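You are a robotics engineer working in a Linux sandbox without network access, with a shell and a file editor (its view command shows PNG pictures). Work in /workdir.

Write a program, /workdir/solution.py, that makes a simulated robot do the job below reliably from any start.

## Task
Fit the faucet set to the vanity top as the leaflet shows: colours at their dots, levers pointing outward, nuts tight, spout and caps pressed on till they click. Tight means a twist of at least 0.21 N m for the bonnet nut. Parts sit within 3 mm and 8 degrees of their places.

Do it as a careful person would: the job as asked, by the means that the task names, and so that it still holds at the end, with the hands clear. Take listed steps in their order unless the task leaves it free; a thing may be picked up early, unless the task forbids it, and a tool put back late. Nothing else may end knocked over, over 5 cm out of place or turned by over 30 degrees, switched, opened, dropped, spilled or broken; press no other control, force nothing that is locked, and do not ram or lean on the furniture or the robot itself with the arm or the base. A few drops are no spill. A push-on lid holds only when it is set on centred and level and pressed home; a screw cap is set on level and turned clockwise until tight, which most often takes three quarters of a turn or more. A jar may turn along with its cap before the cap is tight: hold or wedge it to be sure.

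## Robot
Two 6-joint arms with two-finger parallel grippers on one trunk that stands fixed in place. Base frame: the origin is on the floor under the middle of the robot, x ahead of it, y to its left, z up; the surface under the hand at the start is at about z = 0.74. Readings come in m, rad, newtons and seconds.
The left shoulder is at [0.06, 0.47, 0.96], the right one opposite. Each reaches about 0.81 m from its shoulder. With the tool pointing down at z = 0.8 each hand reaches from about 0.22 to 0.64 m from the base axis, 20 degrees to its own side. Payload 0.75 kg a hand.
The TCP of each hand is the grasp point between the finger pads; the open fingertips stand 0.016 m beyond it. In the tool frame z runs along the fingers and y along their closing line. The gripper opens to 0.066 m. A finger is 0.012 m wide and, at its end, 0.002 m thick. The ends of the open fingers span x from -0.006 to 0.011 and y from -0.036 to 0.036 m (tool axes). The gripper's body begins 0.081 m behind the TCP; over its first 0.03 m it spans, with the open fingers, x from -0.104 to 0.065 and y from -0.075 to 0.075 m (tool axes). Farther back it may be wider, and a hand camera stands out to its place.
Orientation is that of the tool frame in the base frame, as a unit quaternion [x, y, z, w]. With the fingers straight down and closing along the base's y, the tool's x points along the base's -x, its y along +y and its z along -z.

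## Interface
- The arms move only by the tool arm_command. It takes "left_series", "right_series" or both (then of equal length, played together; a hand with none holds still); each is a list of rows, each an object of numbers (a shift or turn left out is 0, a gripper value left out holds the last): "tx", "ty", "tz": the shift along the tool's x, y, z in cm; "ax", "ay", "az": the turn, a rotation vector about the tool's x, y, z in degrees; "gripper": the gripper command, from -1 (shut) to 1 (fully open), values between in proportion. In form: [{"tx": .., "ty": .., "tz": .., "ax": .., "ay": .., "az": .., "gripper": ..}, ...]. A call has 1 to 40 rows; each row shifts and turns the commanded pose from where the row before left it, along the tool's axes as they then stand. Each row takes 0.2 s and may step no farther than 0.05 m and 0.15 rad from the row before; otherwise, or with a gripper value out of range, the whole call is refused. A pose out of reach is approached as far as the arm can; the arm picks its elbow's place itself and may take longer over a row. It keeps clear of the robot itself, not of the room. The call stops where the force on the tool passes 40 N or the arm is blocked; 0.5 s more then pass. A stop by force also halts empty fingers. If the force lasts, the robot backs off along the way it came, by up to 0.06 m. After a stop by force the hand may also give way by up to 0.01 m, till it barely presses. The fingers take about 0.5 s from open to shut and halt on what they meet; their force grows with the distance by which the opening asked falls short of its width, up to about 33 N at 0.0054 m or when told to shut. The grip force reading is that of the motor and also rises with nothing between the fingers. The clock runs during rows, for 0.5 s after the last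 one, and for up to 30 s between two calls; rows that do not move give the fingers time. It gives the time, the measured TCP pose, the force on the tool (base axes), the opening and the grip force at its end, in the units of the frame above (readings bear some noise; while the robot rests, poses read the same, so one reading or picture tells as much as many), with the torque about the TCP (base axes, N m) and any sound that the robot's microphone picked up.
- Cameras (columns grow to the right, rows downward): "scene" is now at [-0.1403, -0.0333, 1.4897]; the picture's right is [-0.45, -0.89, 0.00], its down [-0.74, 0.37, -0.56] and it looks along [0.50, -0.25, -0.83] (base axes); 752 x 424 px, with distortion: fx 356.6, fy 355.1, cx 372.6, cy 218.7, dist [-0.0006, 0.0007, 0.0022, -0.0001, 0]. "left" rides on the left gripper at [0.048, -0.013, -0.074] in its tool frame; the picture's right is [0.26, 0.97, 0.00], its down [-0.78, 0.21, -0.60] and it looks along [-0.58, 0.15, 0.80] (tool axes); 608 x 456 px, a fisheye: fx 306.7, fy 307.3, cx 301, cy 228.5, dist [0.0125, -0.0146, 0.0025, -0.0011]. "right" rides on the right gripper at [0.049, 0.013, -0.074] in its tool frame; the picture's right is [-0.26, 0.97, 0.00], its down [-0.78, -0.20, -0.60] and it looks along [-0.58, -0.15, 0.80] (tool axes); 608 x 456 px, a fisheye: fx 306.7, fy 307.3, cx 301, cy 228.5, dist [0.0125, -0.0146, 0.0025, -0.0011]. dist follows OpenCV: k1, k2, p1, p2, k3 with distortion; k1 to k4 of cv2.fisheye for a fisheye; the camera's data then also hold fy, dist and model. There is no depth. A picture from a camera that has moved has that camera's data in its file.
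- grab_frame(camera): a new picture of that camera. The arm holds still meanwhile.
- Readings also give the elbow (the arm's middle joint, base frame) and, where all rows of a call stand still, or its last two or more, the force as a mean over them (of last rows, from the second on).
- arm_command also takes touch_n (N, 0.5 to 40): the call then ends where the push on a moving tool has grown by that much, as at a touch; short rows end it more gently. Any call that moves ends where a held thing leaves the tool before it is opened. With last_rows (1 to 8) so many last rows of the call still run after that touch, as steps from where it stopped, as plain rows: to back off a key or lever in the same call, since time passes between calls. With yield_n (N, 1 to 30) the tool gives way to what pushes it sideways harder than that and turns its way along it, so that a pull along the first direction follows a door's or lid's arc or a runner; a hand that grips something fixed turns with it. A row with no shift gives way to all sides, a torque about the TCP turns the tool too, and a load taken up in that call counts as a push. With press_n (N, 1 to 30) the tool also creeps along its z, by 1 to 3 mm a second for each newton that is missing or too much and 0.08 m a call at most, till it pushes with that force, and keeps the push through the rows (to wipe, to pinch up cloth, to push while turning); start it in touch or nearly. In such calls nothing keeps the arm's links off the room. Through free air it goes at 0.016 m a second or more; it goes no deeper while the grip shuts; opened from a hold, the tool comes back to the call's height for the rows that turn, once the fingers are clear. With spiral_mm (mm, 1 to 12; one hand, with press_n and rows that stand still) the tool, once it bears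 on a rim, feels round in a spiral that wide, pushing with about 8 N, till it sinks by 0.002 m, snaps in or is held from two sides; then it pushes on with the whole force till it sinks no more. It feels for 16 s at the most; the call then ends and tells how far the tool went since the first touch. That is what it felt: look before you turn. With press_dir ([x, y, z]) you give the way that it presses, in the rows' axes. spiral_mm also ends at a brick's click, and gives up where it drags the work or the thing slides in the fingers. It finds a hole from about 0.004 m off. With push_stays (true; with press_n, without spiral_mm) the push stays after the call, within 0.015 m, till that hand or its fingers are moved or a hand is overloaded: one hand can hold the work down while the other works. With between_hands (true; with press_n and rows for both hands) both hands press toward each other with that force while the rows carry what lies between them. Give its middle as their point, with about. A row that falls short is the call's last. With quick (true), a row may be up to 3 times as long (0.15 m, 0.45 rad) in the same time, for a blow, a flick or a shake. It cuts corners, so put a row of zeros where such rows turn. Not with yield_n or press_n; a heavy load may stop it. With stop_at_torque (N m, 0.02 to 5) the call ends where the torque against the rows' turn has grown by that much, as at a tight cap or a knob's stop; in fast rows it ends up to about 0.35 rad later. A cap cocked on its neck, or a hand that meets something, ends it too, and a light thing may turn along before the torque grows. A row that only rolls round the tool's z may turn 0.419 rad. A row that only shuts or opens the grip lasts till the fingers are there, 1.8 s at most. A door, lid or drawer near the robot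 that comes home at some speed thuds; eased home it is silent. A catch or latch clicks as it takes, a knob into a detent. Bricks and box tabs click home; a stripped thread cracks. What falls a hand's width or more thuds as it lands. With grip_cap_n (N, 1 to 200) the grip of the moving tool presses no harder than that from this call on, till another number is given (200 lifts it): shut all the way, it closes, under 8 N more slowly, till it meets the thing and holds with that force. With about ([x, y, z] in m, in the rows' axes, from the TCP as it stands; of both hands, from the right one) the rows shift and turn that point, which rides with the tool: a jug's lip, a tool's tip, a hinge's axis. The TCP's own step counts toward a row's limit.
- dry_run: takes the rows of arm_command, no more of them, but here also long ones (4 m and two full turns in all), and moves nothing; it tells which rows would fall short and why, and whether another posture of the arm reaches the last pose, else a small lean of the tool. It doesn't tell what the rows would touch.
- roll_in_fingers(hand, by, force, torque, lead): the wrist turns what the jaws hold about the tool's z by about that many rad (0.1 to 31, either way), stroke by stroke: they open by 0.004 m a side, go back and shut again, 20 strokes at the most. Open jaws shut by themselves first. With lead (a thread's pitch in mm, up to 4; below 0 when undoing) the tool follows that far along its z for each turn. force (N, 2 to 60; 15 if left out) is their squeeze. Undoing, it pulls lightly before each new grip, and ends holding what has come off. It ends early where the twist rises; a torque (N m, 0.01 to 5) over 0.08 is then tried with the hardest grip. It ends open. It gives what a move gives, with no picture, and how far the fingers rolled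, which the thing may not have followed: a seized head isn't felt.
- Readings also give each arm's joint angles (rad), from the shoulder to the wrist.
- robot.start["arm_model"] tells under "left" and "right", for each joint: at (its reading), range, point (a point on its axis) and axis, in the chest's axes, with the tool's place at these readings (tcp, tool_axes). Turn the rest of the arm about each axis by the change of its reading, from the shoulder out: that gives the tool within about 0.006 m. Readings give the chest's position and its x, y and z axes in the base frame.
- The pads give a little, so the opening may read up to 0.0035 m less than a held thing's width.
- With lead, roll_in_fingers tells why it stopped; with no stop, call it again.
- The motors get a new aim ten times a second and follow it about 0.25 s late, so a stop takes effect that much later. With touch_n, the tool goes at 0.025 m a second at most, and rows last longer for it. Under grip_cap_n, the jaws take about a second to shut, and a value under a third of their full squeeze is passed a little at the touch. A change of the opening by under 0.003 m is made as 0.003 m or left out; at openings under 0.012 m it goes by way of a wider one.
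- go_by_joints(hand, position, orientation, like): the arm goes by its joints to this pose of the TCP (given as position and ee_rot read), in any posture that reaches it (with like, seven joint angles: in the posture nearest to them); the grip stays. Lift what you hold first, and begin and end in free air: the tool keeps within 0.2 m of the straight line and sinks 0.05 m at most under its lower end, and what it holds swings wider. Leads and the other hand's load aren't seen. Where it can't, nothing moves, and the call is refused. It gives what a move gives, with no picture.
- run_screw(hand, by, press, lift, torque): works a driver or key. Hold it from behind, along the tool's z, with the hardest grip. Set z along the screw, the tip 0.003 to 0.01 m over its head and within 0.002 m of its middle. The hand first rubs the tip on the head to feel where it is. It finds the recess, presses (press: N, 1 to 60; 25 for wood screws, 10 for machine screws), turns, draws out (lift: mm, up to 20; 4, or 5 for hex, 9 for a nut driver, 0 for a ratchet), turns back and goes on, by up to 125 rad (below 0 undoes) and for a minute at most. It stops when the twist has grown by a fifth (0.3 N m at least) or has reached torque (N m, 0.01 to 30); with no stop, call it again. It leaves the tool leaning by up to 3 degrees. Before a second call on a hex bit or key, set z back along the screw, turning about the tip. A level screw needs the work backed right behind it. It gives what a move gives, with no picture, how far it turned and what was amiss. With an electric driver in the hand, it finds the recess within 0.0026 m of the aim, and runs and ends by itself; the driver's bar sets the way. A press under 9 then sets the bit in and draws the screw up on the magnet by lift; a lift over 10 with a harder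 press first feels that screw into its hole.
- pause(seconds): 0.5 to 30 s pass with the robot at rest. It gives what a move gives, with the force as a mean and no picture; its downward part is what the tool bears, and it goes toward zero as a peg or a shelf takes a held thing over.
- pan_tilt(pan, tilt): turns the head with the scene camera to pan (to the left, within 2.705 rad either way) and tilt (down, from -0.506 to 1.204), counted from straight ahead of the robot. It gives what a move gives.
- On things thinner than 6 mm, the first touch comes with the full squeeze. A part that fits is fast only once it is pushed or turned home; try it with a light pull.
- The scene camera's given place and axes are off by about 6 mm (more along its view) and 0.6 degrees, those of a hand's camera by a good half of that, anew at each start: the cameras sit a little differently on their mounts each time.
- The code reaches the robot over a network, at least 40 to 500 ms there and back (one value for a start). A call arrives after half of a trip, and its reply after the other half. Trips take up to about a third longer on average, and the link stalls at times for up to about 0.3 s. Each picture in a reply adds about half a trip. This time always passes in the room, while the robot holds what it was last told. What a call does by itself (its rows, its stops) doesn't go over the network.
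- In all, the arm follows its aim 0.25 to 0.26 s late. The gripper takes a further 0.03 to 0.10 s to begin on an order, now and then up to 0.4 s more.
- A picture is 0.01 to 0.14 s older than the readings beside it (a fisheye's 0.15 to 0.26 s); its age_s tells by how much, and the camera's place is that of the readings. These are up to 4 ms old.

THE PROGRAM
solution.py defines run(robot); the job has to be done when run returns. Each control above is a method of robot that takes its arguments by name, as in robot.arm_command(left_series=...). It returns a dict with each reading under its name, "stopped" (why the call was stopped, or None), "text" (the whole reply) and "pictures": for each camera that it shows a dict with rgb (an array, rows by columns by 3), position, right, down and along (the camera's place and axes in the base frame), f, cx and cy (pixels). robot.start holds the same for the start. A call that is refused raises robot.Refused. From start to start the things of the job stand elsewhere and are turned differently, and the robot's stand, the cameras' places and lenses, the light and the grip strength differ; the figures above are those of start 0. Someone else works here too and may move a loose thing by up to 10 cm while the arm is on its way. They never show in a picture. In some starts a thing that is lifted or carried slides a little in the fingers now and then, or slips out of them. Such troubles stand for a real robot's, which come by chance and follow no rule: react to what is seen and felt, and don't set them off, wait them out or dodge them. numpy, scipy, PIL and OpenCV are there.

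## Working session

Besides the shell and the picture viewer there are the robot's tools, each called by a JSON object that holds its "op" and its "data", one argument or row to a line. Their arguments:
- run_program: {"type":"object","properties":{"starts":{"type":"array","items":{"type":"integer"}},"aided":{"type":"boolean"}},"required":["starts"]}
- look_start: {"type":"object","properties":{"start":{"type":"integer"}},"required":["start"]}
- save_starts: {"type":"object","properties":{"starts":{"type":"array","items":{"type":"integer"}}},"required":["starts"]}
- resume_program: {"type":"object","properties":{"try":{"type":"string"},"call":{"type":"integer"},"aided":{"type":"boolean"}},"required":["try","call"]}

Start 0 reads:
clock: 0.0
left_position: [0.3352, 0.1107, 1.0081]
left_ee_rot: [0.003, 1.0, 0.007, -0.004]
left_force: [-0.2, 0.9, 0.2]
left_ft_torque: [0.03, 0.04, 0.02]
left_gripper_width: 0.066
left_grip_force: 0.1
left_joint angles: [0.918, 0.34, 0.0, 1.279, 0.0, 1.538, 0.913]
left_elbow: [0.1548, 0.3459, 1.2229]
right_position: [0.3266, -0.1334, 1.0396]
right_ee_rot: [-0.002, 1.0, -0.005, -0.003]
right_force: [0.5, 0.7, -0.2]
right_ft_torque: [-0.02, 0.0, -0.01]
right_gripper_width: 0.066
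right_grip_force: 0.1
right_joint angles: [0.902, 0.251, 0.0, 1.307, 0.0, 1.597, 0.897]
right_elbow: [0.1421, -0.3659, 1.236]
chest position: [-0.0001, 0.0001, 0.96]
chest axes: [[1.0, -0.0002, 0.0], [0.0002, 1.0, 0.0], [0.0, 0.0, 1.0]]
head pan, tilt: [-0.463, 0.974]
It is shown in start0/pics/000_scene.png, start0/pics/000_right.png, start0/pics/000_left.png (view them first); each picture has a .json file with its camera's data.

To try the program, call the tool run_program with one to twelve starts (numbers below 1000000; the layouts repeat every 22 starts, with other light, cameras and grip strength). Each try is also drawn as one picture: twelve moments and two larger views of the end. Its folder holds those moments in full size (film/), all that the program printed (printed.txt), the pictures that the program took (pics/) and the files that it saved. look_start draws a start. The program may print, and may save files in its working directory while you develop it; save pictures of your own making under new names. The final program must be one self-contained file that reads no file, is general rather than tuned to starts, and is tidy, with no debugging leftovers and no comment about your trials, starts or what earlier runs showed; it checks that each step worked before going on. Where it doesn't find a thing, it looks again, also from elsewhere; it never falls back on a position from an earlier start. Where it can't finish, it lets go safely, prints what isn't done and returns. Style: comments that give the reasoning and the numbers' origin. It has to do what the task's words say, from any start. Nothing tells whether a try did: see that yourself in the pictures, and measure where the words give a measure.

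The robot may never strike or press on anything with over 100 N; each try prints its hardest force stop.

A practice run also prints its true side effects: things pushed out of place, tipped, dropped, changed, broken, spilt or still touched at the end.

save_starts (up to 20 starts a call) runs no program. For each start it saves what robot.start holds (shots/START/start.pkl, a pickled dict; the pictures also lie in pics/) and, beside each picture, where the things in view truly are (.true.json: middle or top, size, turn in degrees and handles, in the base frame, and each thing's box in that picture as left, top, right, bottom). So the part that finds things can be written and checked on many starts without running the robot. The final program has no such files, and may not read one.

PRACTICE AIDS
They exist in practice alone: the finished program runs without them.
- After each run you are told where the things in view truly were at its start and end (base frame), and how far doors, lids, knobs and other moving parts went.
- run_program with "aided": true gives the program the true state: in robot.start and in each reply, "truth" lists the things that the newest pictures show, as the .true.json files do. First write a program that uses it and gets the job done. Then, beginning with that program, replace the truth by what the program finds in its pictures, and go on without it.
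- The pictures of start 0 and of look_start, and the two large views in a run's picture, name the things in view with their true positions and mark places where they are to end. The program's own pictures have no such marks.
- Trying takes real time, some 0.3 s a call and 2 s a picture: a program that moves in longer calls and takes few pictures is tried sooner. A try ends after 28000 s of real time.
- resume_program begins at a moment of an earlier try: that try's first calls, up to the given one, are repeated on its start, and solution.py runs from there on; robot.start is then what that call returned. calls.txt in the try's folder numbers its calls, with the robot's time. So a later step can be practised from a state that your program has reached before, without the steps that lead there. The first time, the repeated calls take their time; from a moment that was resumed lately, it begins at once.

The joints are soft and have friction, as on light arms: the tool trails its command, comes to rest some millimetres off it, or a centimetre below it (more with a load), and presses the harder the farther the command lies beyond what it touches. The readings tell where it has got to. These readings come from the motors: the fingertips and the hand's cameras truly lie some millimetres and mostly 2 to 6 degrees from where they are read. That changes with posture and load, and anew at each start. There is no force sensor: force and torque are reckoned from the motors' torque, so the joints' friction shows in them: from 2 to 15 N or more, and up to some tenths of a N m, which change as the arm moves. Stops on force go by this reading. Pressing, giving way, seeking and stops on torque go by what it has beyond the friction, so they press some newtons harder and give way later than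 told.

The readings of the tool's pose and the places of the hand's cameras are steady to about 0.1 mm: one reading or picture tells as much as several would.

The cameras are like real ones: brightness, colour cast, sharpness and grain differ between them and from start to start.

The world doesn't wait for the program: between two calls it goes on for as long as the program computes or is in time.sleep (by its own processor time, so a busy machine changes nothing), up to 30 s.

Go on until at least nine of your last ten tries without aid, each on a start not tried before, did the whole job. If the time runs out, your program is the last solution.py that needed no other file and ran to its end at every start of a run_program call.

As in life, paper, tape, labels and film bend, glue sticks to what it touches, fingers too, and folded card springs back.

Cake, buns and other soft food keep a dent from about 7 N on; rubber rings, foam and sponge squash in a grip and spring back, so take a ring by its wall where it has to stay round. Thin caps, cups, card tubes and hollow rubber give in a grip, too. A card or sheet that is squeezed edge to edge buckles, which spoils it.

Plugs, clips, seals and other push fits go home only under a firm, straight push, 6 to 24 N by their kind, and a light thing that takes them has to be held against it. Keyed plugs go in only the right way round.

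```bash
cd /workdir; ls -laR . | head -60; cat start0/pics/*.json; nproc; free -g; python3 -c "import cv2,scipy,numpy,sys;print(cv2.__version__,scipy.__version__,numpy.__version__,sys.version)"; pip list 2>/dev/null
```

```text
.:
total 16
drwxr-xr-x  4 agent agent 4096 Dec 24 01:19 .
drwxr-xr-x 22 root  root  4096 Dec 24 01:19 ..
drwxr-xr-x  2 agent agent 4096 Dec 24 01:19 pics
drwxr-xr-x  3 agent agent 4096 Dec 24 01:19 start0

./pics:
total 8
drwxr-xr-x 2 agent agent 4096 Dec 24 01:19 .
drwxr-xr-x 4 agent agent 4096 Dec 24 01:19 ..

./start0:
total 12
drwxr-xr-x 3 agent agent 4096 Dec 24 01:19 .
drwxr-xr-x 4 agent agent 4096 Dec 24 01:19 ..
drwxr-xr-x 2 agent agent 4096 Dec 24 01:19 pics

./start0/pics:
total 1288
drwxr-xr-x 2 agent agent   4096 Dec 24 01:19 .
drwxr-xr-x 3 agent agent   4096 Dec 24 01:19 ..
-rw-r--r-- 1 agent agent    273 Jan  1  1970 000_left.json
-rw-r--r-- 1 agent agent 369645 Jan  1  1970 000_left.png
-rw-r--r-- 1 agent agent    276 Jan  1  1970 000_right.json
-rw-r--r-- 1 agent agent 450912 Jan  1  1970 000_right.png
-rw-r--r-- 1 agent agent    278 Jan  1  1970 000_scene.json
-rw-r--r-- 1 agent agent 468039 Jan  1  1970 000_scene.png
{"position": [0.2876, 0.097, 1.082], "right": [-0.2536, 0.9672, 0.0151], "down": [0.7813, 0.1956, 0.5928], "along": [0.5703, 0.1621, -0.8052], "f": 306.7, "cx": 301.0, "cy": 228.5, "fy": 307.3, "dist": [0.0125, -0.0146, 0.0025, -0.0011], "model": "fisheye", "age_s": 0.235}{"position": [0.2788, -0.1192, 1.1147], "right": [0.2506, 0.968, -0.0132], "down": [0.7808, -0.194, 0.5939], "along": [0.5724, -0.1592, -0.8044], "f": 306.7, "cx": 301.0, "cy": 228.5, "fy": 307.3, "dist": [0.0125, -0.0146, 0.0025, -0.0011], "model": "fisheye", "age_s": 0.196}{"position": [-0.1403, -0.0333, 1.4897], "right": [-0.4465, -0.8948, 0.0],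 "down": [-0.7401, 0.3694, -0.562], "along": [0.5029, -0.251, -0.8271], "f": 356.6, "cx": 372.6, "cy": 218.7, "fy": 355.1, "dist": [-0.0006, 0.0007, 0.0022, -0.0001, 0], "model": "radial", "age_s": 0.047}2
               total        used        free      shared  buff/cache   available
Mem:               3           0           3           0           0           3
Swap:              0           0           0
4.12.0 1.16.1 2.3.5 3.13.15 (main, Aug  5 2026, 12:25:43) [GCC 15.3.0]
```

View /workdir/start0/pics/000_scene.png

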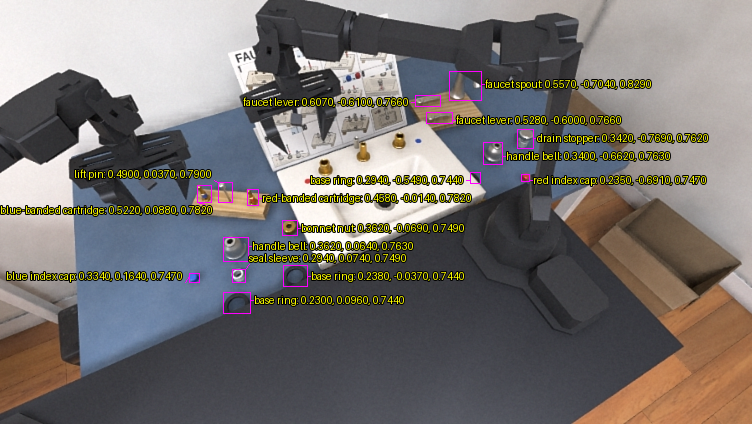

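View /workdir/start0/pics/000_right.png

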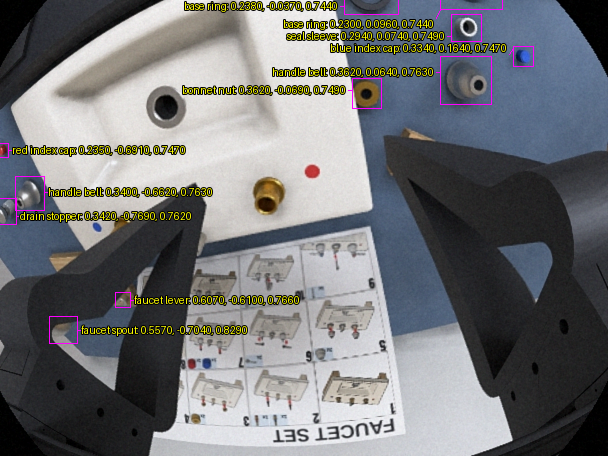

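View /workdir/start0/pics/000_left.png

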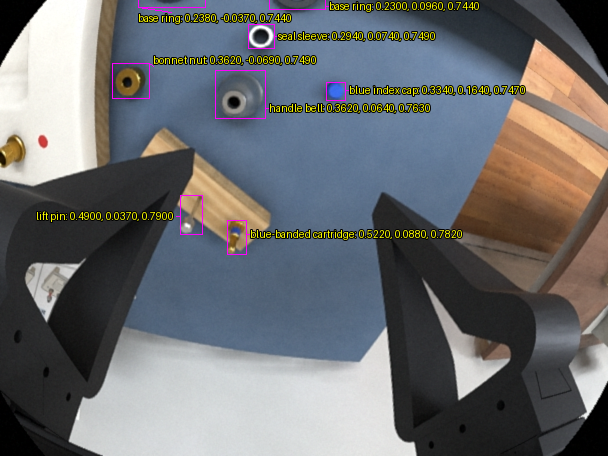

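{"op": "save_starts", "data": {
  "starts": [0,1,2,3,4,5,6,7,8,9,10,11,12,13,14,15,16,17,18,19]
}}

```text
shots/0: start.pkl, pics/000_scene.true.json, pics/000_right.true.json, pics/000_left.true.json
shots/1: start.pkl, pics/000_scene.true.json, pics/000_right.true.json, pics/000_left.true.json
shots/2: start.pkl, pics/000_scene.true.json, pics/000_right.true.json, pics/000_left.true.json
shots/3: start.pkl, pics/000_scene.true.json, pics/000_right.true.json, pics/000_left.true.json
shots/4: start.pkl, pics/000_scene.true.json, pics/000_right.true.json, pics/000_left.true.json
shots/5: start.pkl, pics/000_scene.true.json, pics/000_right.true.json, pics/000_left.true.json
shots/6: start.pkl, pics/000_scene.true.json, pics/000_right.true.json, pics/000_left.true.json
shots/7: start.pkl, pics/000_scene.true.json, pics/000_right.true.json, pics/000_left.true.json
shots/8: start.pkl, pics/000_scene.true.json, pics/000_right.true.json, pics/000_left.true.json
shots/9: start.pkl, pics/000_scene.true.json, pics/000_right.true.json, pics/000_left.true.json
shots/10: start.pkl, pics/000_scene.true.json, pics/000_right.true.json, pics/000_left.true.json
shots/11: start.pkl, pics/000_scene.true.json, pics/000_right.true.json, pics/000_left.true.json
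shots/12: start.pkl, pics/000_scene.true.json, pics/000_right.true.json, pics/000_left.true.json
shots/13: start.pkl, pics/000_scene.true.json, pics/000_right.true.json, pics/000_left.true.json
shots/14: start.pkl, pics/000_scene.true.json, pics/000_right.true.json, pics/000_left.true.json
shots/15: start.pkl, pics/000_scene.true.json, pics/000_right.true.json, pics/000_left.true.json
shots/16: start.pkl, pics/000_scene.true.json, pics/000_right.true.json, pics/000_left.true.json
shots/17: start.pkl, pics/000_scene.true.json, pics/000_right.true.json, pics/000_left.true.json
shots/18: start.pkl, pics/000_scene.true.json, pics/000_right.true.json, pics/000_left.true.json
shots/19: start.pkl, pics/000_scene.true.json, pics/000_right.true.json, pics/000_left.true.json
```

```bash
cd /workdir; ls shots shots/0 shots/0/pics; cat shots/0/pics/*scene*.true.json
```

```text
shots:
0
1
10
11
12
13
14
15
16
17
18
19
2
3
4
5
6
7
8
9

shots/0:
pics
start.pkl

shots/0/pics:
000_left.json
000_left.png
000_left.true.json
000_right.json
000_right.png
000_right.true.json
000_scene.json
000_scene.png
000_scene.true.json
{"time_s": 0.0, "things": [{"name": "red-banded cartridge", "centre": [0.458, -0.014, 0.782], "size": [0.021, 0.021, 0.073], "yaw": -122.0, "tilt": 0, "foot_top_z": [0.746, 0.819], "box": [247, 189, 258, 205]}, {"name": "handle bell", "centre": [0.362, 0.064, 0.763], "size": [0.051, 0.051, 0.046], "yaw": -74.0, "tilt": 0, "foot_top_z": [0.74, 0.786], "box": [223, 237, 248, 261]}, {"name": "faucet lever", "centre": [0.528, -0.6, 0.766], "size": [0.084, 0.024, 0.016], "yaw": -97.0, "tilt": 2, "foot_top_z": [0.756, 0.775], "box": [426, 112, 452, 123]}, {"name": "blue-banded cartridge", "centre": [0.522, 0.088, 0.782], "size": [0.021, 0.021, 0.073], "yaw": -122.0, "tilt": 0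, "foot_top_z": [0.746, 0.819], "box": [197, 185, 211, 202]}, {"name": "handle bell", "centre": [0.34, -0.662, 0.763], "size": [0.051, 0.051, 0.046], "yaw": -75.0, "tilt": 0, "foot_top_z": [0.74, 0.786], "box": [483, 142, 502, 164]}, {"name": "faucet lever", "centre": [0.607, -0.61, 0.766], "size": [0.084, 0.024, 0.016], "yaw": -97.0, "tilt": 2, "foot_top_z": [0.756, 0.775], "box": [415, 95, 440, 106]}, {"name": "base ring", "centre": [0.238, -0.037, 0.744], "size": [0.053, 0.053, 0.008], "yaw": -73.0, "tilt": 0, "foot_top_z": [0.74, 0.748], "box": [283, 265, 307, 286]}, {"name": "base ring", "centre": [0.294, -0.549, 0.744], "size": [0.053, 0.053, 0.008], "yaw": -91.0, "tilt": 0, "foot_top_z": [0.74, 0.748], "box": [470, 172, 480, 183]}, {"name": "base ring", "centre": [0.23, 0.096, 0.744], "size": [0.053, 0.053, 0.008], "yaw": -101.0, "tilt": 0, "foot_top_z": [0.74, 0.748], "box": [223, 292, 250, 313]}, {"name": "seal sleeve", "centre": [0.294, 0.074, 0.749], "size": [0.024, 0.024, 0.018], "yaw": -76.0, "tilt": 0, "foot_top_z": [0.74, 0.758], "box": [232, 269, 245, 282]}, {"name": "lift pin", "centre": [0.49, 0.037, 0.79], "size": [0.013, 0.013, 0.088], "yaw": -122.0, "tilt": 0, "foot_top_z": [0.746, 0.834], "box": [218, 182, 232, 202]}, {"name": "drain stopper", "centre": [0.342, -0.769, 0.762], "size": [0.038, 0.038, 0.045], "yaw": -77.0, "tilt": 0, "foot_top_z": [0.74, 0.785], "box": [517, 129, 533, 148]}, {"name": "bonnet nut", "centre": [0.362, -0.069, 0.749], "size": [0.032, 0.032, 0.018], "yaw": -70.0, "tilt": 0, "foot_top_z": [0.74, 0.758], "box": [282, 220, 297, 235]}, {"name": "red index cap", "centre": [0.235, -0.691, 0.747], "size": [0.018, 0.018, 0.014], "yaw": -88.0, "tilt": 0, "foot_top_z": [0.74, 0.753], "box": [521, 174, 529, 181]}, {"name": "blue index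 cap", "centre": [0.334, 0.164, 0.747], "size": [0.018, 0.018, 0.014], "yaw": -57.0, "tilt": 0, "foot_top_z": [0.74, 0.753], "box": [189, 273, 199, 282]}, {"name": "faucet spout", "centre": [0.557, -0.704, 0.829], "size": [0.05, 0.126, 0.142], "yaw": -97.0, "tilt": 0, "foot_top_z": [0.758, 0.9], "box": [449, 71, 481, 100]}]}
```

{"op": "save_starts", "data": {
  "starts": [20,21,22,23]
}}

```text
shots/20: start.pkl, pics/000_scene.true.json, pics/000_right.true.json, pics/000_left.true.json
shots/21: start.pkl, pics/000_scene.true.json, pics/000_right.true.json, pics/000_left.true.json
shots/22: start.pkl, pics/000_scene.true.json, pics/000_right.true.json, pics/000_left.true.json
shots/23: start.pkl, pics/000_scene.true.json, pics/000_right.true.json, pics/000_left.true.json
```

```bash
cd /workdir; python3 -c "
import pickle
d=pickle.load(open('shots/0/start.pkl','rb'))
for k,v in d.items():
    if k=='pictures':
        for c,p in v.items(): print(c,{a:(b if a!='rgb' else b.shape) for a,b in p.items()})
    else: print(k,':',v)
"
python3 -c "
import cv2,numpy as np
ims=[cv2.imread(f'/workdir/shots/{i}/pics/000_scene.png') for i in range(1,7)]
cv2.imwrite('/workdir/pics/m1.png',np.vstack([np.hstack(ims[i:i+2]) for i in range(0,6,2)]))
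"
```

```text
stopped : None
text : clock: 0.0
left_position: [0.3352, 0.1107, 1.0081]
left_ee_rot: [0.003, 1.0, 0.007, -0.004]
left_force: [-0.2, 0.9, 0.2]
left_ft_torque: [0.03, 0.04, 0.02]
left_gripper_width: 0.066
left_grip_force: 0.1
left_joint angles: [0.918, 0.34, 0.0, 1.279, 0.0, 1.538, 0.913]
left_elbow: [0.1548, 0.3459, 1.2229]
right_position: [0.3266, -0.1334, 1.0396]
right_ee_rot: [-0.002, 1.0, -0.005, -0.003]
right_force: [0.5, 0.7, -0.2]
right_ft_torque: [-0.02, 0.0, -0.01]
right_gripper_width: 0.066
right_grip_force: 0.1
right_joint angles: [0.902, 0.251, 0.0, 1.307, 0.0, 1.597, 0.897]
right_elbow: [0.1421, -0.3659, 1.236]
chest position: [-0.0001, 0.0001, 0.96]
chest axes: [[1.0, -0.0002, 0.0], [0.0002, 1.0, 0.0], [0.0, 0.0, 1.0]]
head pan, tilt: [-0.463, 0.974]
clock : 0.0
left_position : [0.3352, 0.1107, 1.0081]
left_ee_rot : [0.003, 1.0, 0.007, -0.004]
left_force : [-0.2, 0.9, 0.2]
left_ft_torque : [0.03, 0.04, 0.02]
left_gripper_width : 0.066
left_grip_force : 0.1
left_joint angles : [0.918, 0.34, 0.0, 1.279, 0.0, 1.538, 0.913]
left_elbow : [0.1548, 0.3459, 1.2229]
right_position : [0.3266, -0.1334, 1.0396]
right_ee_rot : [-0.002, 1.0, -0.005, -0.003]
right_force : [0.5, 0.7, -0.2]
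right_ft_torque : [-0.02, 0.0, -0.01]
right_gripper_width : 0.066
right_grip_force : 0.1
right_joint angles : [0.902, 0.251, 0.0, 1.307, 0.0, 1.597, 0.897]
right_elbow : [0.1421, -0.3659, 1.236]
chest position : [-0.0001, 0.0001, 0.96]
chest axes : [[1.0, -0.0002, 0.0], [0.0002, 1.0, 0.0], [0.0, 0.0, 1.0]]
head pan, tilt : [-0.463, 0.974]
scene {'position': array([-0.1403, -0.0333,  1.4897]), 'right': array([-0.4465, -0.8948,  0.    ]), 'down': array([-0.7401,  0.3694, -0.562 ]), 'along': array([ 0.5029, -0.251 , -0.8271]), 'f': 356.6, 'cx': 372.6, 'cy': 218.7, 'fy': 355.1, 'dist': array([-0.0006,  0.0007,  0.0022, -0.0001,  0.    ]), 'model': 'radial', 'age_s': 0.047, 'rgb': (424, 752, 3)}
right {'position': array([ 0.2788, -0.1192,  1.1147]), 'right': array([ 0.2506,  0.968 , -0.0132]), 'down': array([ 0.7808, -0.194 ,  0.5939]), 'along': array([ 0.5724, -0.1592, -0.8044]), 'f': 306.7, 'cx': 301.0, 'cy': 228.5, 'fy': 307.3, 'dist': array([ 0.0125, -0.0146,  0.0025, -0.0011]), 'model': 'fisheye', 'age_s': 0.196, 'rgb': (456, 608, 3)}
left {'position': array([0.2876, 0.097 , 1.082 ]), 'right': array([-0.2536,  0.9672,  0.0151]), 'down': array([0.7813, 0.1956, 0.5928]), 'along': array([ 0.5703,  0.1621, -0.8052]), 'f': 306.7, 'cx': 301.0, 'cy': 228.5, 'fy': 307.3, 'dist': array([ 0.0125, -0.0146,  0.0025, -0.0011]), 'model': 'fisheye', 'age_s': 0.235, 'rgb': (456, 608, 3)}
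arm_model : {'left': {'at': [0.91752, 0.34086, 0.0, 1.28002, -0.0007, 1.53798, 0.91246], 'range': [[-3.05433, 3.05433], [-1.81514, 1.22173], [0.0, 0.0], [0.03491, 3.10669], [-3.05433, 3.05433], [-1.8326, 2.19911], [-3.05433, 3.05433]], 'point': [[0.06, 0.47, -0.048], [0.06, 0.47, 0.0], [0.06, 0.47, 0.0], [0.1551, 0.3458, 0.2628], [0.2765, 0.1872, 0.2528], [0.3372, 0.1079, 0.2478], [0.3361, 0.1094, 0.1431]], 'axis': [[0.0, 0.0, -1.0], [0.7941, 0.6078, 0.0], [0.0, 0.0, 0.0], [0.7941, 0.6078, 0.0], [-0.6071, 0.7931, 0.05], [0.7941, 0.6078, 0.0007], [0.01, -0.0142, 0.9999]], 'slides': [False, False, False, False, False, False, False], 'tcp': [0.3353, 0.1107, 0.0481], 'tool_axes': [[-0.9999, 0.0042, 0.0092], [0.0043, 0.9999, 0.0141], [-0.0092, 0.0141, -0.9999]]}, 'right': {'at': [0.90146, 0.25115, 0.0, 1.30795, -0.00052, 1.59645, 0.89692], 'range': [[-3.05433, 3.05433], [-1.81514, 1.22173], [0.0, 0.0], [0.03491, 3.10669], [-3.05433, 3.05433], [-1.8326, 2.19911], [-3.05433, 3.05433]], 'point': [[0.06, -0.47, -0.048], [0.06, -0.47, 0.0], [0.06, -0.47, 0.0], [0.1421, -0.3663, 0.2758], [0.2661, -0.2094, 0.2781], [0.3282, -0.131, 0.2793], [0.3273, -0.1322, 0.1745]], 'axis': [[0.0, 0.0, 1.0], [-0.7842, 0.6205, 0.0], [0.0, 0.0, 0.0], [-0.7842, 0.6205, 0.0], [0.6204, 0.7842, 0.0117], [-0.7842, 0.6205, -0.0005], [-0.0082, -0.0112, -0.9999]], 'slides': [False, False, False, False, False, False, False], 'tcp': [0.3266, -0.1333, 0.0796], 'tool_axes': [[-1.0, -0.0037, 0.0075], [-0.0037, 0.9999, -0.0112], [-0.0075, -0.0112, -0.9999]]}}
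```

View /workdir/pics/m1.png

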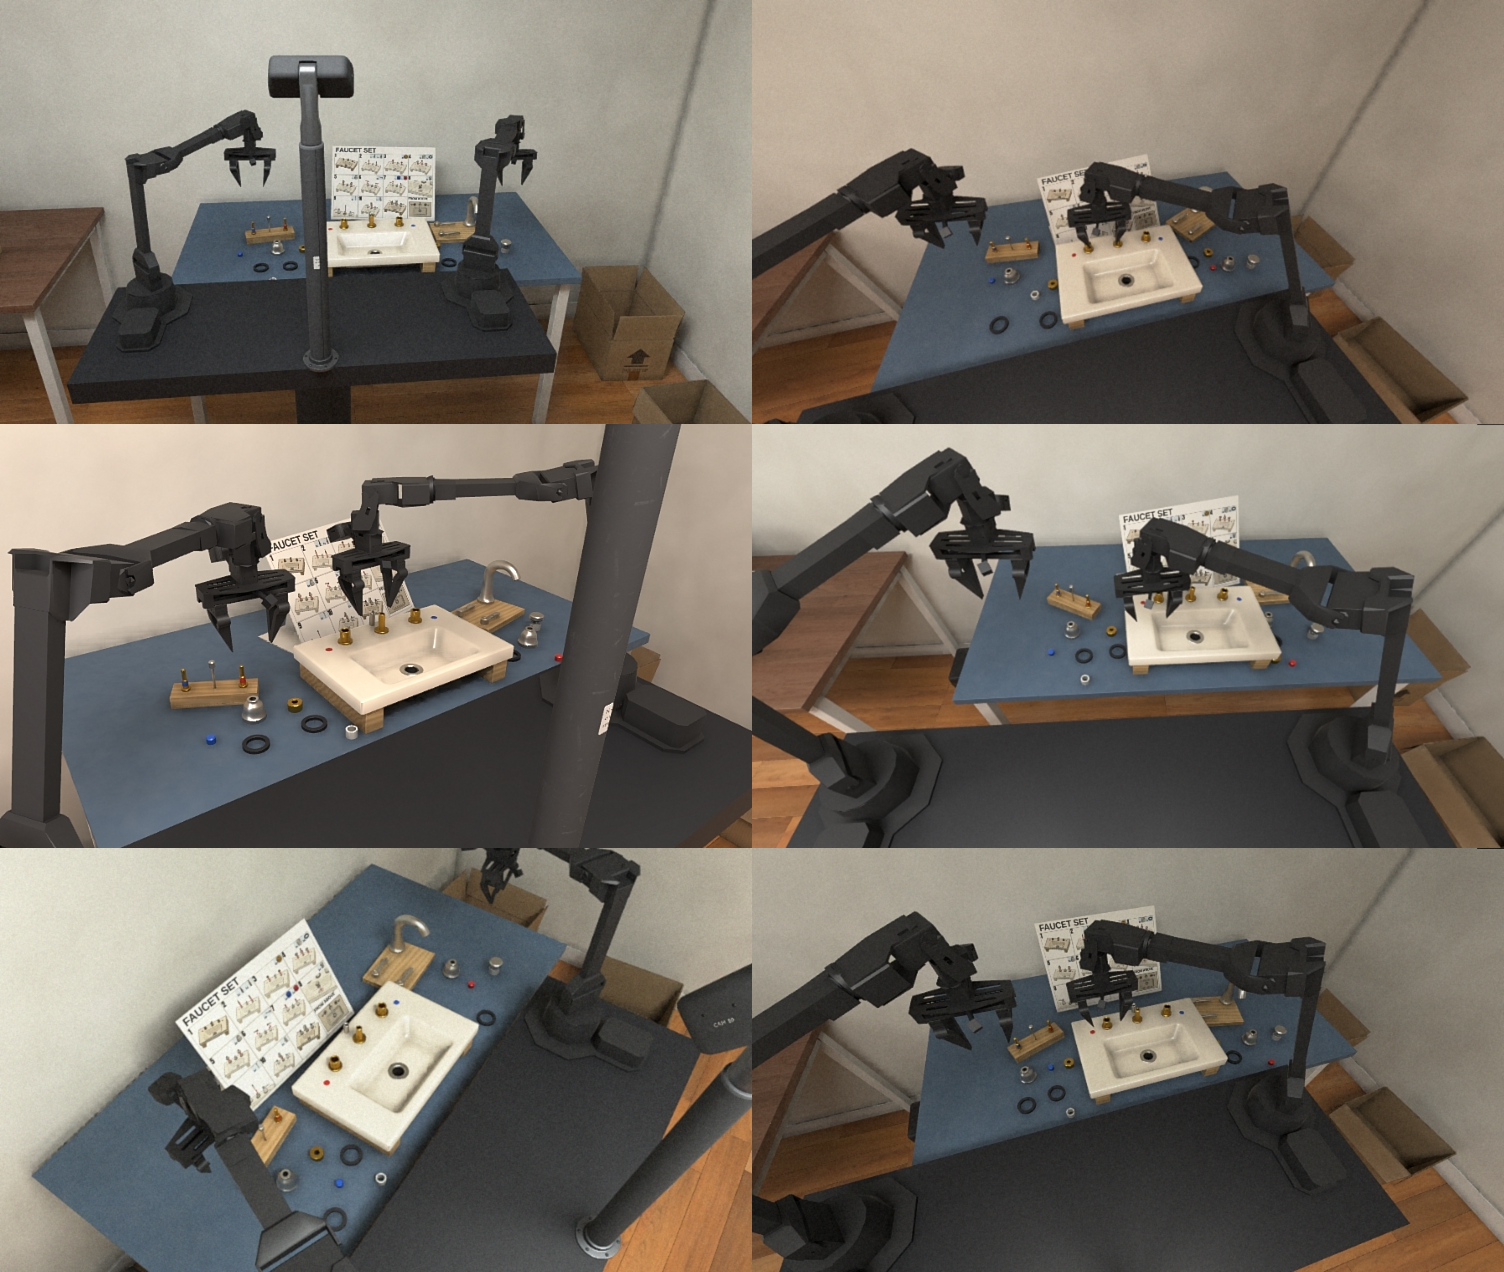

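```bash
cd /workdir; python3 -c "
import pickle,json,glob,numpy as np,collections
np.set_printoptions(precision=3,suppress=True,linewidth=200)
A=collections.defaultdict(list)
for s in range(24):
    d=pickle.load(open(f'shots/{s}/start.pkl','rb'))
    p=d['pictures']['scene']
    print(s,'cam',p['position'],p['along'],round(p['f']),p['rgb'].shape[:2],d.get('head pan, tilt'),'L',np.array(d['left_position']),'R',np.array(d['right_position']),d['chest position'][2],d['arm_model']['left']['point'][1],d['pictures']['left']['f'],d['pictures']['left']['model'][:2])
    seen=set()
    for f in glob.glob(f'shots/{s}/pics/*.true.json'):
        for t in json.load(open(f))['things']:
            k=(t['name'],tuple(t.get('centre',t.get('top',[]))))
            if k in seen: continue
            seen.add(k); A[t['name']+(' L' if k[1][1]>-0.32 else ' R')].append(list(k[1])+t['size']+[t['yaw']])
for k,v in sorted(A.items()):
    v=np.array(v); print(k,len(v),v.min(0),v.max(0))
"

```

```text
0 cam [-0.14  -0.033  1.49 ] [ 0.503 -0.251 -0.827] 357 (424, 752) [-0.463, 0.974] L [0.335 0.111 1.008] R [ 0.327 -0.133  1.04 ] 0.96 [0.06, 0.47, 0.0] 306.7 fi
1 cam [-1.377 -0.005  1.816] [ 0.892 -0.09  -0.442] 585 (424, 752) None L [0.299 0.189 1.116] R [ 0.372 -0.655  1.057] 0.9601 [0.06, 0.47, 0.0] 306.7 fi
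2 cam [-0.122 -0.021  1.508] [ 0.713 -0.178 -0.678] 268 (424, 752) [-0.244, 0.745] L [0.344 0.238 1.084] R [ 0.343 -0.079  1.008] 0.96 [0.06, 0.47, 0.0] 306.7 fi
3 cam [-0.469  0.434  1.437] [ 0.729 -0.498 -0.469] 585 (424, 752) None L [0.334 0.113 1.008] R [ 0.328 -0.129  1.009] 0.9601 [0.06, 0.47, 0.0] 306.7 fi
4 cam [-0.128 -0.005  1.496] [ 0.622 -0.037 -0.782] 309 (424, 752) [-0.059, 0.897] L [0.297 0.192 1.13 ] R [ 0.341 -0.087  1.008] 0.96 [0.06, 0.47, 0.0] 306.7 fi
5 cam [-0.059  0.561  1.994] [ 0.321 -0.47  -0.822] 585 (424, 752) None L [0.414 0.344 1.087] R [ 0.379 -0.639  1.   ] 0.9599 [0.06, 0.47, 0.0] 306.7 fi
6 cam [-0.135 -0.021  1.491] [ 0.549 -0.162 -0.82 ] 282 (424, 752) [-0.286, 0.962] L [0.261 0.125 1.1  ] R [ 0.334 -0.111  1.009] 0.9597 [0.06, 0.47, 0.0] 306.7 fi
7 cam [-0.146 -0.018  1.479] [ 0.412 -0.119 -0.904] 287 (424, 752) [-0.281, 1.127] L [0.338 0.246 1.08 ] R [ 0.284 -0.053  1.067] 0.9601 [0.06, 0.47, 0.0] 306.7 fi
8 cam [-0.49   0.765  1.595] [ 0.586 -0.647 -0.488] 585 (424, 752) None L [0.332 0.12  1.009] R [ 0.261 -0.123  1.093] 0.9601 [0.06, 0.47, 0.0] 306.7 fi
9 cam [-0.141 -0.006  1.481] [ 0.452 -0.042 -0.891] 310 (424, 752) [-0.093, 1.1] L [0.314 0.162 1.083] R [ 0.326 -0.135  1.009] 0.96 [0.06, 0.47, 0.0] 306.7 fi
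10 cam [-0.136 -0.027  1.491] [ 0.541 -0.204 -0.816] 357 (424, 752) [-0.36, 0.955] L [0.312 0.167 1.077] R [ 0.267 -0.109  1.061] 0.9601 [0.06, 0.47, 0.0] 306.7 fi
11 cam [-2.035 -0.354  2.23 ] [ 0.875  0.023 -0.484] 585 (424, 752) None L [0.321 0.147 1.009] R [ 0.399 -0.237  1.01 ] 0.9599 [0.06, 0.47, 0.0] 306.7 fi
12 cam [-0.758  0.216  1.78 ] [ 0.738 -0.333 -0.588] 585 (424, 752) None L [0.284 0.05  1.051] R [ 0.305 -0.179  1.077] 0.9599 [0.06, 0.47, 0.0] 306.7 fi
13 cam [-0.953  0.62   1.783] [ 0.742 -0.436 -0.51 ] 585 (424, 752) None L [0.367 0.2   1.009] R [ 0.323 -0.143  1.009] 0.9599 [0.06, 0.47, 0.0] 306.7 fi
14 cam [-0.143 -0.024  1.484] [ 0.458 -0.173 -0.872] 337 (424, 752) [-0.361, 1.059] L [0.301 0.185 1.116] R [ 0.343 -0.08   1.008] 0.9599 [0.06, 0.47, 0.0] 306.7 fi
15 cam [-0.023  1.745  2.186] [ 0.15  -0.811 -0.565] 585 (424, 752) None L [0.321 0.146 1.01 ] R [ 0.334 -0.112  1.008] 0.9598 [0.06, 0.47, 0.0] 306.7 fi
16 cam [-0.776  1.06   1.553] [ 0.608 -0.698 -0.379] 585 (424, 752) None L [0.345 0.073 1.007] R [ 0.343 -0.239  1.085] 0.96 [0.06, 0.47, 0.0] 306.7 fi
17 cam [-0.418  0.442  1.79 ] [ 0.57  -0.419 -0.707] 585 (424, 752) None L [0.348 0.231 1.068] R [ 0.337 -0.103  1.036] 0.9601 [0.06, 0.47, 0.0] 306.7 fi
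18 cam [-0.826  0.501  1.876] [ 0.669 -0.475 -0.572] 585 (424, 752) None L [0.349 0.048 1.007] R [ 0.389 -0.233  1.043] 0.9601 [0.06, 0.47, 0.0] 306.7 fi
19 cam [-0.135 -0.02   1.49 ] [ 0.543 -0.148 -0.827] 314 (424, 752) [-0.267, 0.972] L [0.339 0.1   1.009] R [ 0.356 -0.218  1.065] 0.96 [0.06, 0.47, 0.0] 306.7 fi
20 cam [-0.144 -0.04   1.49 ] [ 0.471 -0.302 -0.829] 277 (424, 752) [-0.571, 0.976] L [0.329 0.129 1.009] R [ 0.314 -0.162  1.051] 0.96 [0.06, 0.47, 0.0] 306.7 fi
21 cam [-0.137 -0.027  1.491] [ 0.535 -0.204 -0.82 ] 303 (424, 752) [-0.365, 0.96] L [0.312 0.167 1.056] R [ 0.334 -0.113  1.046] 0.9602 [0.06, 0.47, 0.0] 306.7 fi
22 cam [-0.136 -0.026  1.491] [ 0.542 -0.197 -0.817] 300 (424, 752) [-0.347, 0.956] L [0.336 0.108 1.008] R [ 0.31  -0.17   1.089] 0.9601 [0.06, 0.47, 0.0] 306.7 fi
23 cam [-0.821  0.772  1.621] [ 0.729 -0.517 -0.449] 585 (424, 752) None L [0.34  0.243 1.073] R [ 0.339 -0.095  1.008] 0.96 [0.06, 0.47, 0.0] 306.7 fi
base ring L 48 [   0.213   -0.115    0.744    0.053    0.053    0.008 -126.   ] [  0.441   0.266   0.744   0.053   0.053   0.008 -55.   ]
base ring R 22 [   0.251   -0.652    0.744    0.053    0.053    0.008 -109.   ] [  0.454  -0.407   0.744   0.053   0.053   0.008 -62.   ]
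blue index cap L 24 [   0.313   -0.047    0.747    0.018    0.018    0.014 -114.   ] [  0.523   0.286   0.747   0.018   0.018   0.014 -57.   ]
blue-banded cartridge L 24 [   0.503   -0.049    0.782    0.021    0.021    0.073 -122.   ] [  0.677   0.278   0.782   0.021   0.021   0.073 -61.   ]
bonnet nut L 24 [   0.358   -0.108    0.749    0.032    0.032    0.018 -126.   ] [  0.517   0.168   0.749   0.032   0.032   0.018 -59.   ]
bonnet nut R 10 [   0.274   -0.633    0.749    0.032    0.032    0.018 -127.   ] [  0.488  -0.394   0.749   0.032   0.032   0.018 -56.   ]
drain stopper R 24 [   0.254   -0.826    0.762    0.038    0.038    0.045 -122.   ] [  0.491  -0.6     0.762   0.038   0.038   0.045 -57.   ]
drilled block L 3 [  0.518  -0.108   0.754   0.18    0.06    0.028 -95.   ] [  0.573   0.021   0.754   0.18    0.06    0.028 -76.   ]
faucet lever R 46 [   0.446   -0.683    0.766    0.084    0.024    0.016 -123.   ] [  0.73   -0.434   0.766   0.084   0.024   0.016 -64.   ]
faucet spout R 15 [   0.499   -0.79     0.829    0.05     0.126    0.142 -117.   ] [  0.619  -0.599   0.829   0.05    0.126   0.142 -67.   ]
handle bell L 24 [   0.362   -0.033    0.763    0.051    0.051    0.046 -129.   ] [  0.523   0.23    0.763   0.051   0.051   0.046 -62.   ]
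handle bell R 23 [   0.298   -0.748    0.763    0.051    0.051    0.046 -111.   ] [  0.531  -0.455   0.763   0.051   0.051   0.046 -58.   ]
lift pin L 24 [   0.49    -0.108    0.79     0.013    0.013    0.088 -122.   ] [  0.648   0.219   0.79    0.013   0.013   0.088 -61.   ]
red index cap R 24 [   0.212   -0.767    0.747    0.018    0.018    0.014 -128.   ] [  0.398  -0.448   0.747   0.018   0.018   0.014 -58.   ]
red-banded cartridge L 24 [   0.458   -0.166    0.782    0.021    0.021    0.073 -122.   ] [  0.632   0.159   0.782   0.021   0.021   0.073 -61.   ]
seal sleeve L 24 [   0.231   -0.078    0.749    0.024    0.024    0.018 -125.   ] [  0.394   0.166   0.749   0.024   0.024   0.018 -53.   ]
```

{"op": "look_start", "data": {
  "start": 5
}}

```text
clock: 0.0
left_position: [0.414, 0.3439, 1.0866]
left_ee_rot: [0.001, 1.0, 0.002, -0.005]
left_force: [-0.3, -0.4, -0.1]
left_ft_torque: [-0.01, -0.02, -0.03]
left_gripper_width: 0.0661
left_grip_force: 0.0
left_joint angles: [0.342, 0.068, 0.0, 1.4, 0.0, 1.688, 0.34]
left_elbow: [0.135, 0.4429, 1.255]
right_position: [0.3794, -0.6395, 0.9998]
right_ee_rot: [0.002, 1.0, 0.006, -0.012]
right_force: [0.7, -0.8, 0.0]
right_ft_torque: [0.08, 0.01, -0.01]
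right_gripper_width: 0.0661
right_grip_force: 0.0
right_joint angles: [-0.489, 0.044, 0.0, 1.719, 0.0, 1.405, -0.485]
right_elbow: [0.1238, -0.504, 1.257]
chest position: [-0.0001, 0.0001, 0.9599]
chest axes: [[1.0, 0.0, 0.0], [0.0, 1.0, 0.0], [0.0, 0.0, 1.0]]
pictures: runs/003_start5/pics/000_scene.png, runs/003_start5/pics/000_right.png, runs/003_start5/pics/000_left.png
```

```bash
cd /workdir; python3 -c "
import cv2
im=cv2.imread('runs/003_start5/pics/000_scene.png');print(im.shape)
cv2.imwrite('pics/m1.png',cv2.resize(im,None,fx=1.8,fy=1.8,interpolation=cv2.INTER_CUBIC))"
cat shots/*/pics/*.true.json | grep -o '"name": "[^"]*"' | sort | uniq -c;  cat shots/*/pics/*.true.json | grep -o '"[a-z_]*":' | sort | uniq -c
```

```text
(424, 752, 3)
    210 "name": "base ring"
     72 "name": "blue index cap"
     72 "name": "blue-banded cartridge"
    102 "name": "bonnet nut"
     72 "name": "drain stopper"
      9 "name": "drilled block"
    138 "name": "faucet lever"
     45 "name": "faucet spout"
    141 "name": "handle bell"
     72 "name": "lift pin"
     72 "name": "red index cap"
     72 "name": "red-banded cartridge"
     72 "name": "seal sleeve"
    822 "box":
   1149 "centre":
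   1149 "foot_top_z":
   1149 "name":
   1149 "size":
     72 "things":
   1149 "tilt":
     72 "time_s":
   1149 "yaw":
```

View /workdir/pics/m1.png

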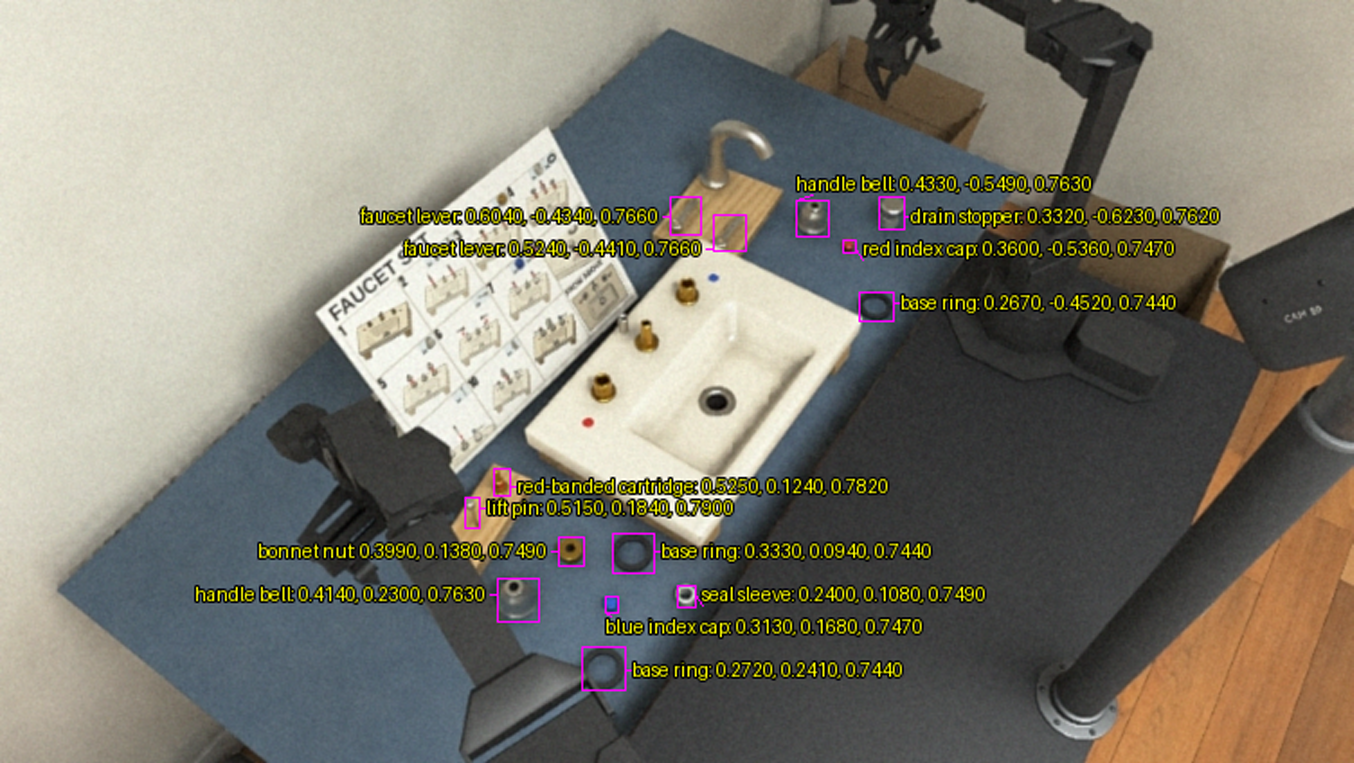

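```bash
mkdir -p /workdir/dev; cd /workdir; cat > dev/cam.py <<'E'
import numpy as np, cv2, json
np.set_printoptions(precision=4,suppress=True,linewidth=200)
def load(p):
    c=json.load(open(p.replace('.png','.json'))); c={k:(np.array(v) if isinstance(v,list) else v) for k,v in c.items()}
    c['rgb']=cv2.imread(p)[:,:,::-1].copy(); return c
def K(c): return np.array([[c['f'],0,c['cx']],[0,c.get('fy',c['f']),c['cy']],[0,0,1.]])
def Rc(c): return np.c_[c['right'],c['down'],c['along']]
def ray(c,uv):
    uv=np.array(uv,float).reshape(-1,1,2)
    if c.get('model')=='fisheye': n=cv2.fisheye.undistortPoints(uv,K(c),np.array(c['dist'],float))
    else: n=cv2.undistortPoints(uv,K(c),np.array(c.get('dist',np.zeros(5)),float))
    n=np.c_[n.reshape(-1,2),np.ones(len(n))]; n/=np.linalg.norm(n,axis=1)[:,None]
    return n@Rc(c).T
def onz(c,uv,z):
    d=ray(c,uv); return c['position']+d*((z-c['position'][2])/d[:,2])[:,None]
def tri(obs):
    A=np.zeros((3,3));b=np.zeros(3)
    for c,uv in obs:
        d=ray(c,uv)[0];M=np.eye(3)-np.outer(d,d);A+=M;b+=M@c['position']
    return np.linalg.solve(A,b)
E
python3 -c "
import sys;sys.path.insert(0,'dev')
from cam import *
s=load('shots/0/pics/000_scene.png');r=load('shots/0/pics/000_right.png');l=load('shots/0/pics/000_left.png')
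print('red',tri([(s,(307,181)),(r,(312,171)),(l,(43,141))]))
print('blue',tri([(s,(418,141)),(r,(97,227))]))
print('drain',tri([(s,(384,202)),(r,(165,106))]))
print('leaf TL',tri([(s,(229,52)),(r,(405,434))]))
print('leaf BL',tri([(s,(274,173)),(r,(370,228))]))
"
```

```text
red [ 0.4136 -0.1413  0.8421]
blue [ 0.4108 -0.4375  0.8436]
drain [ 0.3068 -0.2851  0.8036]
leaf TL [ 0.7606 -0.0885  0.9987]
leaf BL [ 0.5781 -0.087   0.7345]
```

```bash
cd /workdir; cat > solution.py <<'E'
import numpy as np, os, time
from scipy.spatial.transform import Rotation as Rot
np.set_printoptions(precision=4,suppress=True,linewidth=200)
DOWN=np.diag([-1.,1,-1])
def rz(d): return Rot.from_euler('z',d,degrees=True).as_matrix()
def ry(d): return Rot.from_euler('y',d,degrees=True).as_matrix()
class Arm:
    def __init__(s,robot,side):
        s.r=robot;s.side=side;s.take(robot.start);s.cp=s.p.copy();s.cR=s.R.copy()
    def take(s,rep):
        s.rep=rep;s.p=np.array(rep[s.side+'_position']);s.R=Rot.from_quat(rep[s.side+'_ee_rot']).as_matrix()
    def go(s,p,R,step=0.04,**kw):
        p=np.array(p,float)
        rv=Rot.from_matrix(s.cR.T@R).as_rotvec()
        n=int(max(1,np.ceil(np.linalg.norm(p-s.cp)/step),np.ceil(np.linalg.norm(rv)/0.14)))
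        rows=[];d=(p-s.cp)/n;c=s.cR
        for i in range(n):
            t=c.T@d*100;a=np.degrees(rv/n)
            rows.append(dict(tx=t[0],ty=t[1],tz=t[2],ax=a[0],ay=a[1],az=a[2]));c=c@Rot.from_rotvec(rv/n).as_matrix()
        rows=[{k:float(v) for k,v in r.items()} for r in rows]
        s.take(s.r.arm_command(**{s.side+'_series':rows},**kw));s.cp=p;s.cR=R
        print('go',p,'err',(s.p-p)*1000,Rot.from_matrix(s.R@R.T).as_rotvec(degrees=True),s.rep[s.side+'_force'],s.rep['stopped'],s.rep['clock'])
def run(robot):
    print(os.getcwd(),[x for x in dir(robot) if x[0]!='_'])
    a=Arm(robot,'right')
    a.go([0.45,-0.2,1.02],ry(-19)@DOWN)
    print(a.rep['text'],list(a.rep),list(a.rep['pictures']))
    r=robot.grab_frame(camera='right');print(r['text'],list(r),list(r['pictures']))
    for z,x in((1.01,0.645),(0.95,0.60),(0.905,0.57)):
        for y in (-0.14,-0.235,-0.33,-0.425):
            a.go([x,y,z],ry(-35)@DOWN)
            robot.grab_frame(camera='right')
    a.go([0.45,-0.29,1.0],DOWN)
    robot.grab_frame(camera='right')
    for y in (-0.19,-0.29,-0.39):
        a.go([0.44,y,0.93],DOWN)
        robot.grab_frame(camera='right')
    print(robot.dry_run(right_series=[dict(tx=-40),dict(az=100),dict(az=100)]))
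E
```

```text
(no output)
```

{"op": "run_program", "data": {
  "starts": [0],
  "aided": true
}}

```text
start 0: the program ran to its end; ended at 34 s after 35 calls; force stops 0; side effects: none; picture: runs/004_start0/film.png
truly, at the start (base frame, m): red-banded cartridge middle [0.458, -0.014, 0.782], turned -122.0 degrees; handle bell middle [0.362, 0.064, 0.763], turned -74.0 degrees; faucet lever middle [0.528, -0.6, 0.766], turned -97.0 degrees; blue-banded cartridge middle [0.522, 0.088, 0.782], turned -122.0 degrees; handle bell middle [0.34, -0.662, 0.763], turned -75.0 degrees; faucet lever middle [0.607, -0.61, 0.766], turned -97.0 degrees; base ring middle [0.238, -0.037, 0.744], turned -73.0 degrees; base ring middle [0.294, -0.549, 0.744], turned -91.0 degrees; base ring middle [0.23, 0.096, 0.744], turned -101.0 degrees; seal sleeve middle [0.294, 0.074, 0.749], turned -76.0 degrees; lift pin middle [0.49, 0.037, 0.79], turned -122.0 degrees; drain stopper middle [0.342, -0.769, 0.762], turned -77.0 degrees; bonnet nut middle [0.362, -0.069, 0.749], turned -70.0 degrees; red index cap middle [0.235, -0.691, 0.747], turned -88.0 degrees; blue index cap middle [0.334, 0.164, 0.747], turned -57.0 degrees; faucet spout middle [0.557, -0.704, 0.829], turned -97.0 degrees
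truly, at the end (base frame, m): red-banded cartridge middle [0.458, -0.014, 0.782], turned -122.0 degrees; handle bell middle [0.362, 0.064, 0.763], turned -74.0 degrees; faucet lever middle [0.528, -0.6, 0.766], turned -97.0 degrees; blue-banded cartridge middle [0.522, 0.088, 0.782], turned -122.0 degrees; handle bell middle [0.34, -0.662, 0.763], turned -75.0 degrees; faucet lever middle [0.607, -0.61, 0.766], turned -97.0 degrees; base ring middle [0.238, -0.037, 0.744], turned -73.0 degrees; base ring middle [0.294, -0.549, 0.744], turned -91.0 degrees; base ring middle [0.23, 0.096, 0.744], turned -101.0 degrees; seal sleeve middle [0.294, 0.074, 0.749], turned -76.0 degrees; lift pin middle [0.49, 0.037, 0.79], turned -122.0 degrees; drain stopper middle [0.342, -0.769, 0.762], turned -77.0 degrees; bonnet nut middle [0.362, -0.069, 0.749], turned -70.0 degrees; red index cap middle [0.235, -0.691, 0.747], turned -88.0 degrees; blue index cap middle [0.334, 0.164, 0.747], turned -57.0 degrees; faucet spout middle [0.557, -0.704, 0.829], turned -97.0 degrees
'right hand would fall short': 'row 1, 2, 3 (row 1: the arm is stretched; short by 0.196 m and 0.0 rad; no clear posture reaches the last pose from here)', 'truth': [{'name': 'red-banded cartridge', 'centre': [0.458, -0.014, 0.782], 'size': [0.021, 0.021, 0.073], 'yaw': -122.0, 'tilt': 0, 'foot_top_z': [0.746, 0.819]}, {'name': 'handle bell', 'centre': [0.362, 0.064, 0.763], 'size': [0.051, 0.051, 0.046], 'yaw': -74.0, 'tilt': 0, 'foot_top_z': [0.74, 0.786]}, {'name': 'faucet lever', 'centre': [0.528, -0.6, 0.766], 'size': [0.084, 0.024, 0.016], 'yaw': -97.0, 'tilt': 2, 'foot_top_z': [0.756, 0.775]}, {'name': 'blue-banded cartridge', 'centre': [0.522, 0.088, 0.782], 'size': [0.021, 0.021, 0.073], 'yaw': -122.0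, 'tilt': 0, 'foot_top_z': [0.746, 0.819]}, {'name': 'handle bell', 'centre': [0.34, -0.662, 0.763], 'size': [0.051, 0.051, 0.046], 'yaw': -75.0, 'tilt': 0, 'foot_top_z': [0.74, 0.786]}, {'name': 'faucet lever', 'centre': [0.607, -0.61, 0.766], 'size': [0.084, 0.024, 0.016], 'yaw': -97.0, 'tilt': 2, 'foot_top_z': [0.756, 0.775]}, {'name': 'base ring', 'centre': [0.238, -0.037, 0.744], 'size': [0.053, 0.053, 0.008], 'yaw': -73.0, 'tilt': 0, 'foot_top_z': [0.74, 0.748]}, {'name': 'base ring', 'centre': [0.294, -0.549, 0.744], 'size': [0.053, 0.053, 0.008], 'yaw': -91.0, 'tilt': 0, 'foot_top_z': [0.74, 0.748]}, {'name': 'base ring', 'centre': [0.23, 0.096, 0.744], 'size': [0.053, 0.053, 0.008], 'yaw': -101.0, 'tilt': 0, 'foot_top_z': [0.74, 0.748]}, {'name': 'seal sleeve', 'centre': [0.294, 0.074, 0.749], 'size': [0.024, 0.024, 0.018], 'yaw': -76.0, 'tilt': 0, 'foot_top_z': [0.74, 0.758]}, {'name': 'lift pin', 'centre': [0.49, 0.037, 0.79], 'size': [0.013, 0.013, 0.088], 'yaw': -122.0, 'tilt': 0, 'foot_top_z': [0.746, 0.834]}, {'name': 'drain stopper', 'centre': [0.342, -0.769, 0.762], 'size': [0.038, 0.038, 0.045], 'yaw': -77.0, 'tilt': 0, 'foot_top_z': [0.74, 0.785]}, {'name': 'bonnet nut', 'centre': [0.362, -0.069, 0.749], 'size': [0.032, 0.032, 0.018], 'yaw': -70.0, 'tilt': 0, 'foot_top_z': [0.74, 0.758]}, {'name': 'red index cap', 'centre': [0.235, -0.691, 0.747], 'size': [0.018, 0.018, 0.014], 'yaw': -88.0, 'tilt': 0, 'foot_top_z': [0.74, 0.753]}, {'name': 'blue index cap', 'centre': [0.334, 0.164, 0.747], 'size': [0.018, 0.018, 0.014], 'yaw': -57.0, 'tilt': 0, 'foot_top_z': [0.74, 0.753]}, {'name': 'faucet spout', 'centre': [0.557, -0.704, 0.829], 'size': [0.05, 0.126, 0.142], 'yaw': -97.0, 'tilt': 0, 'foot_top_z': [0.758, 0.9]}], 'pictures': {}}
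```

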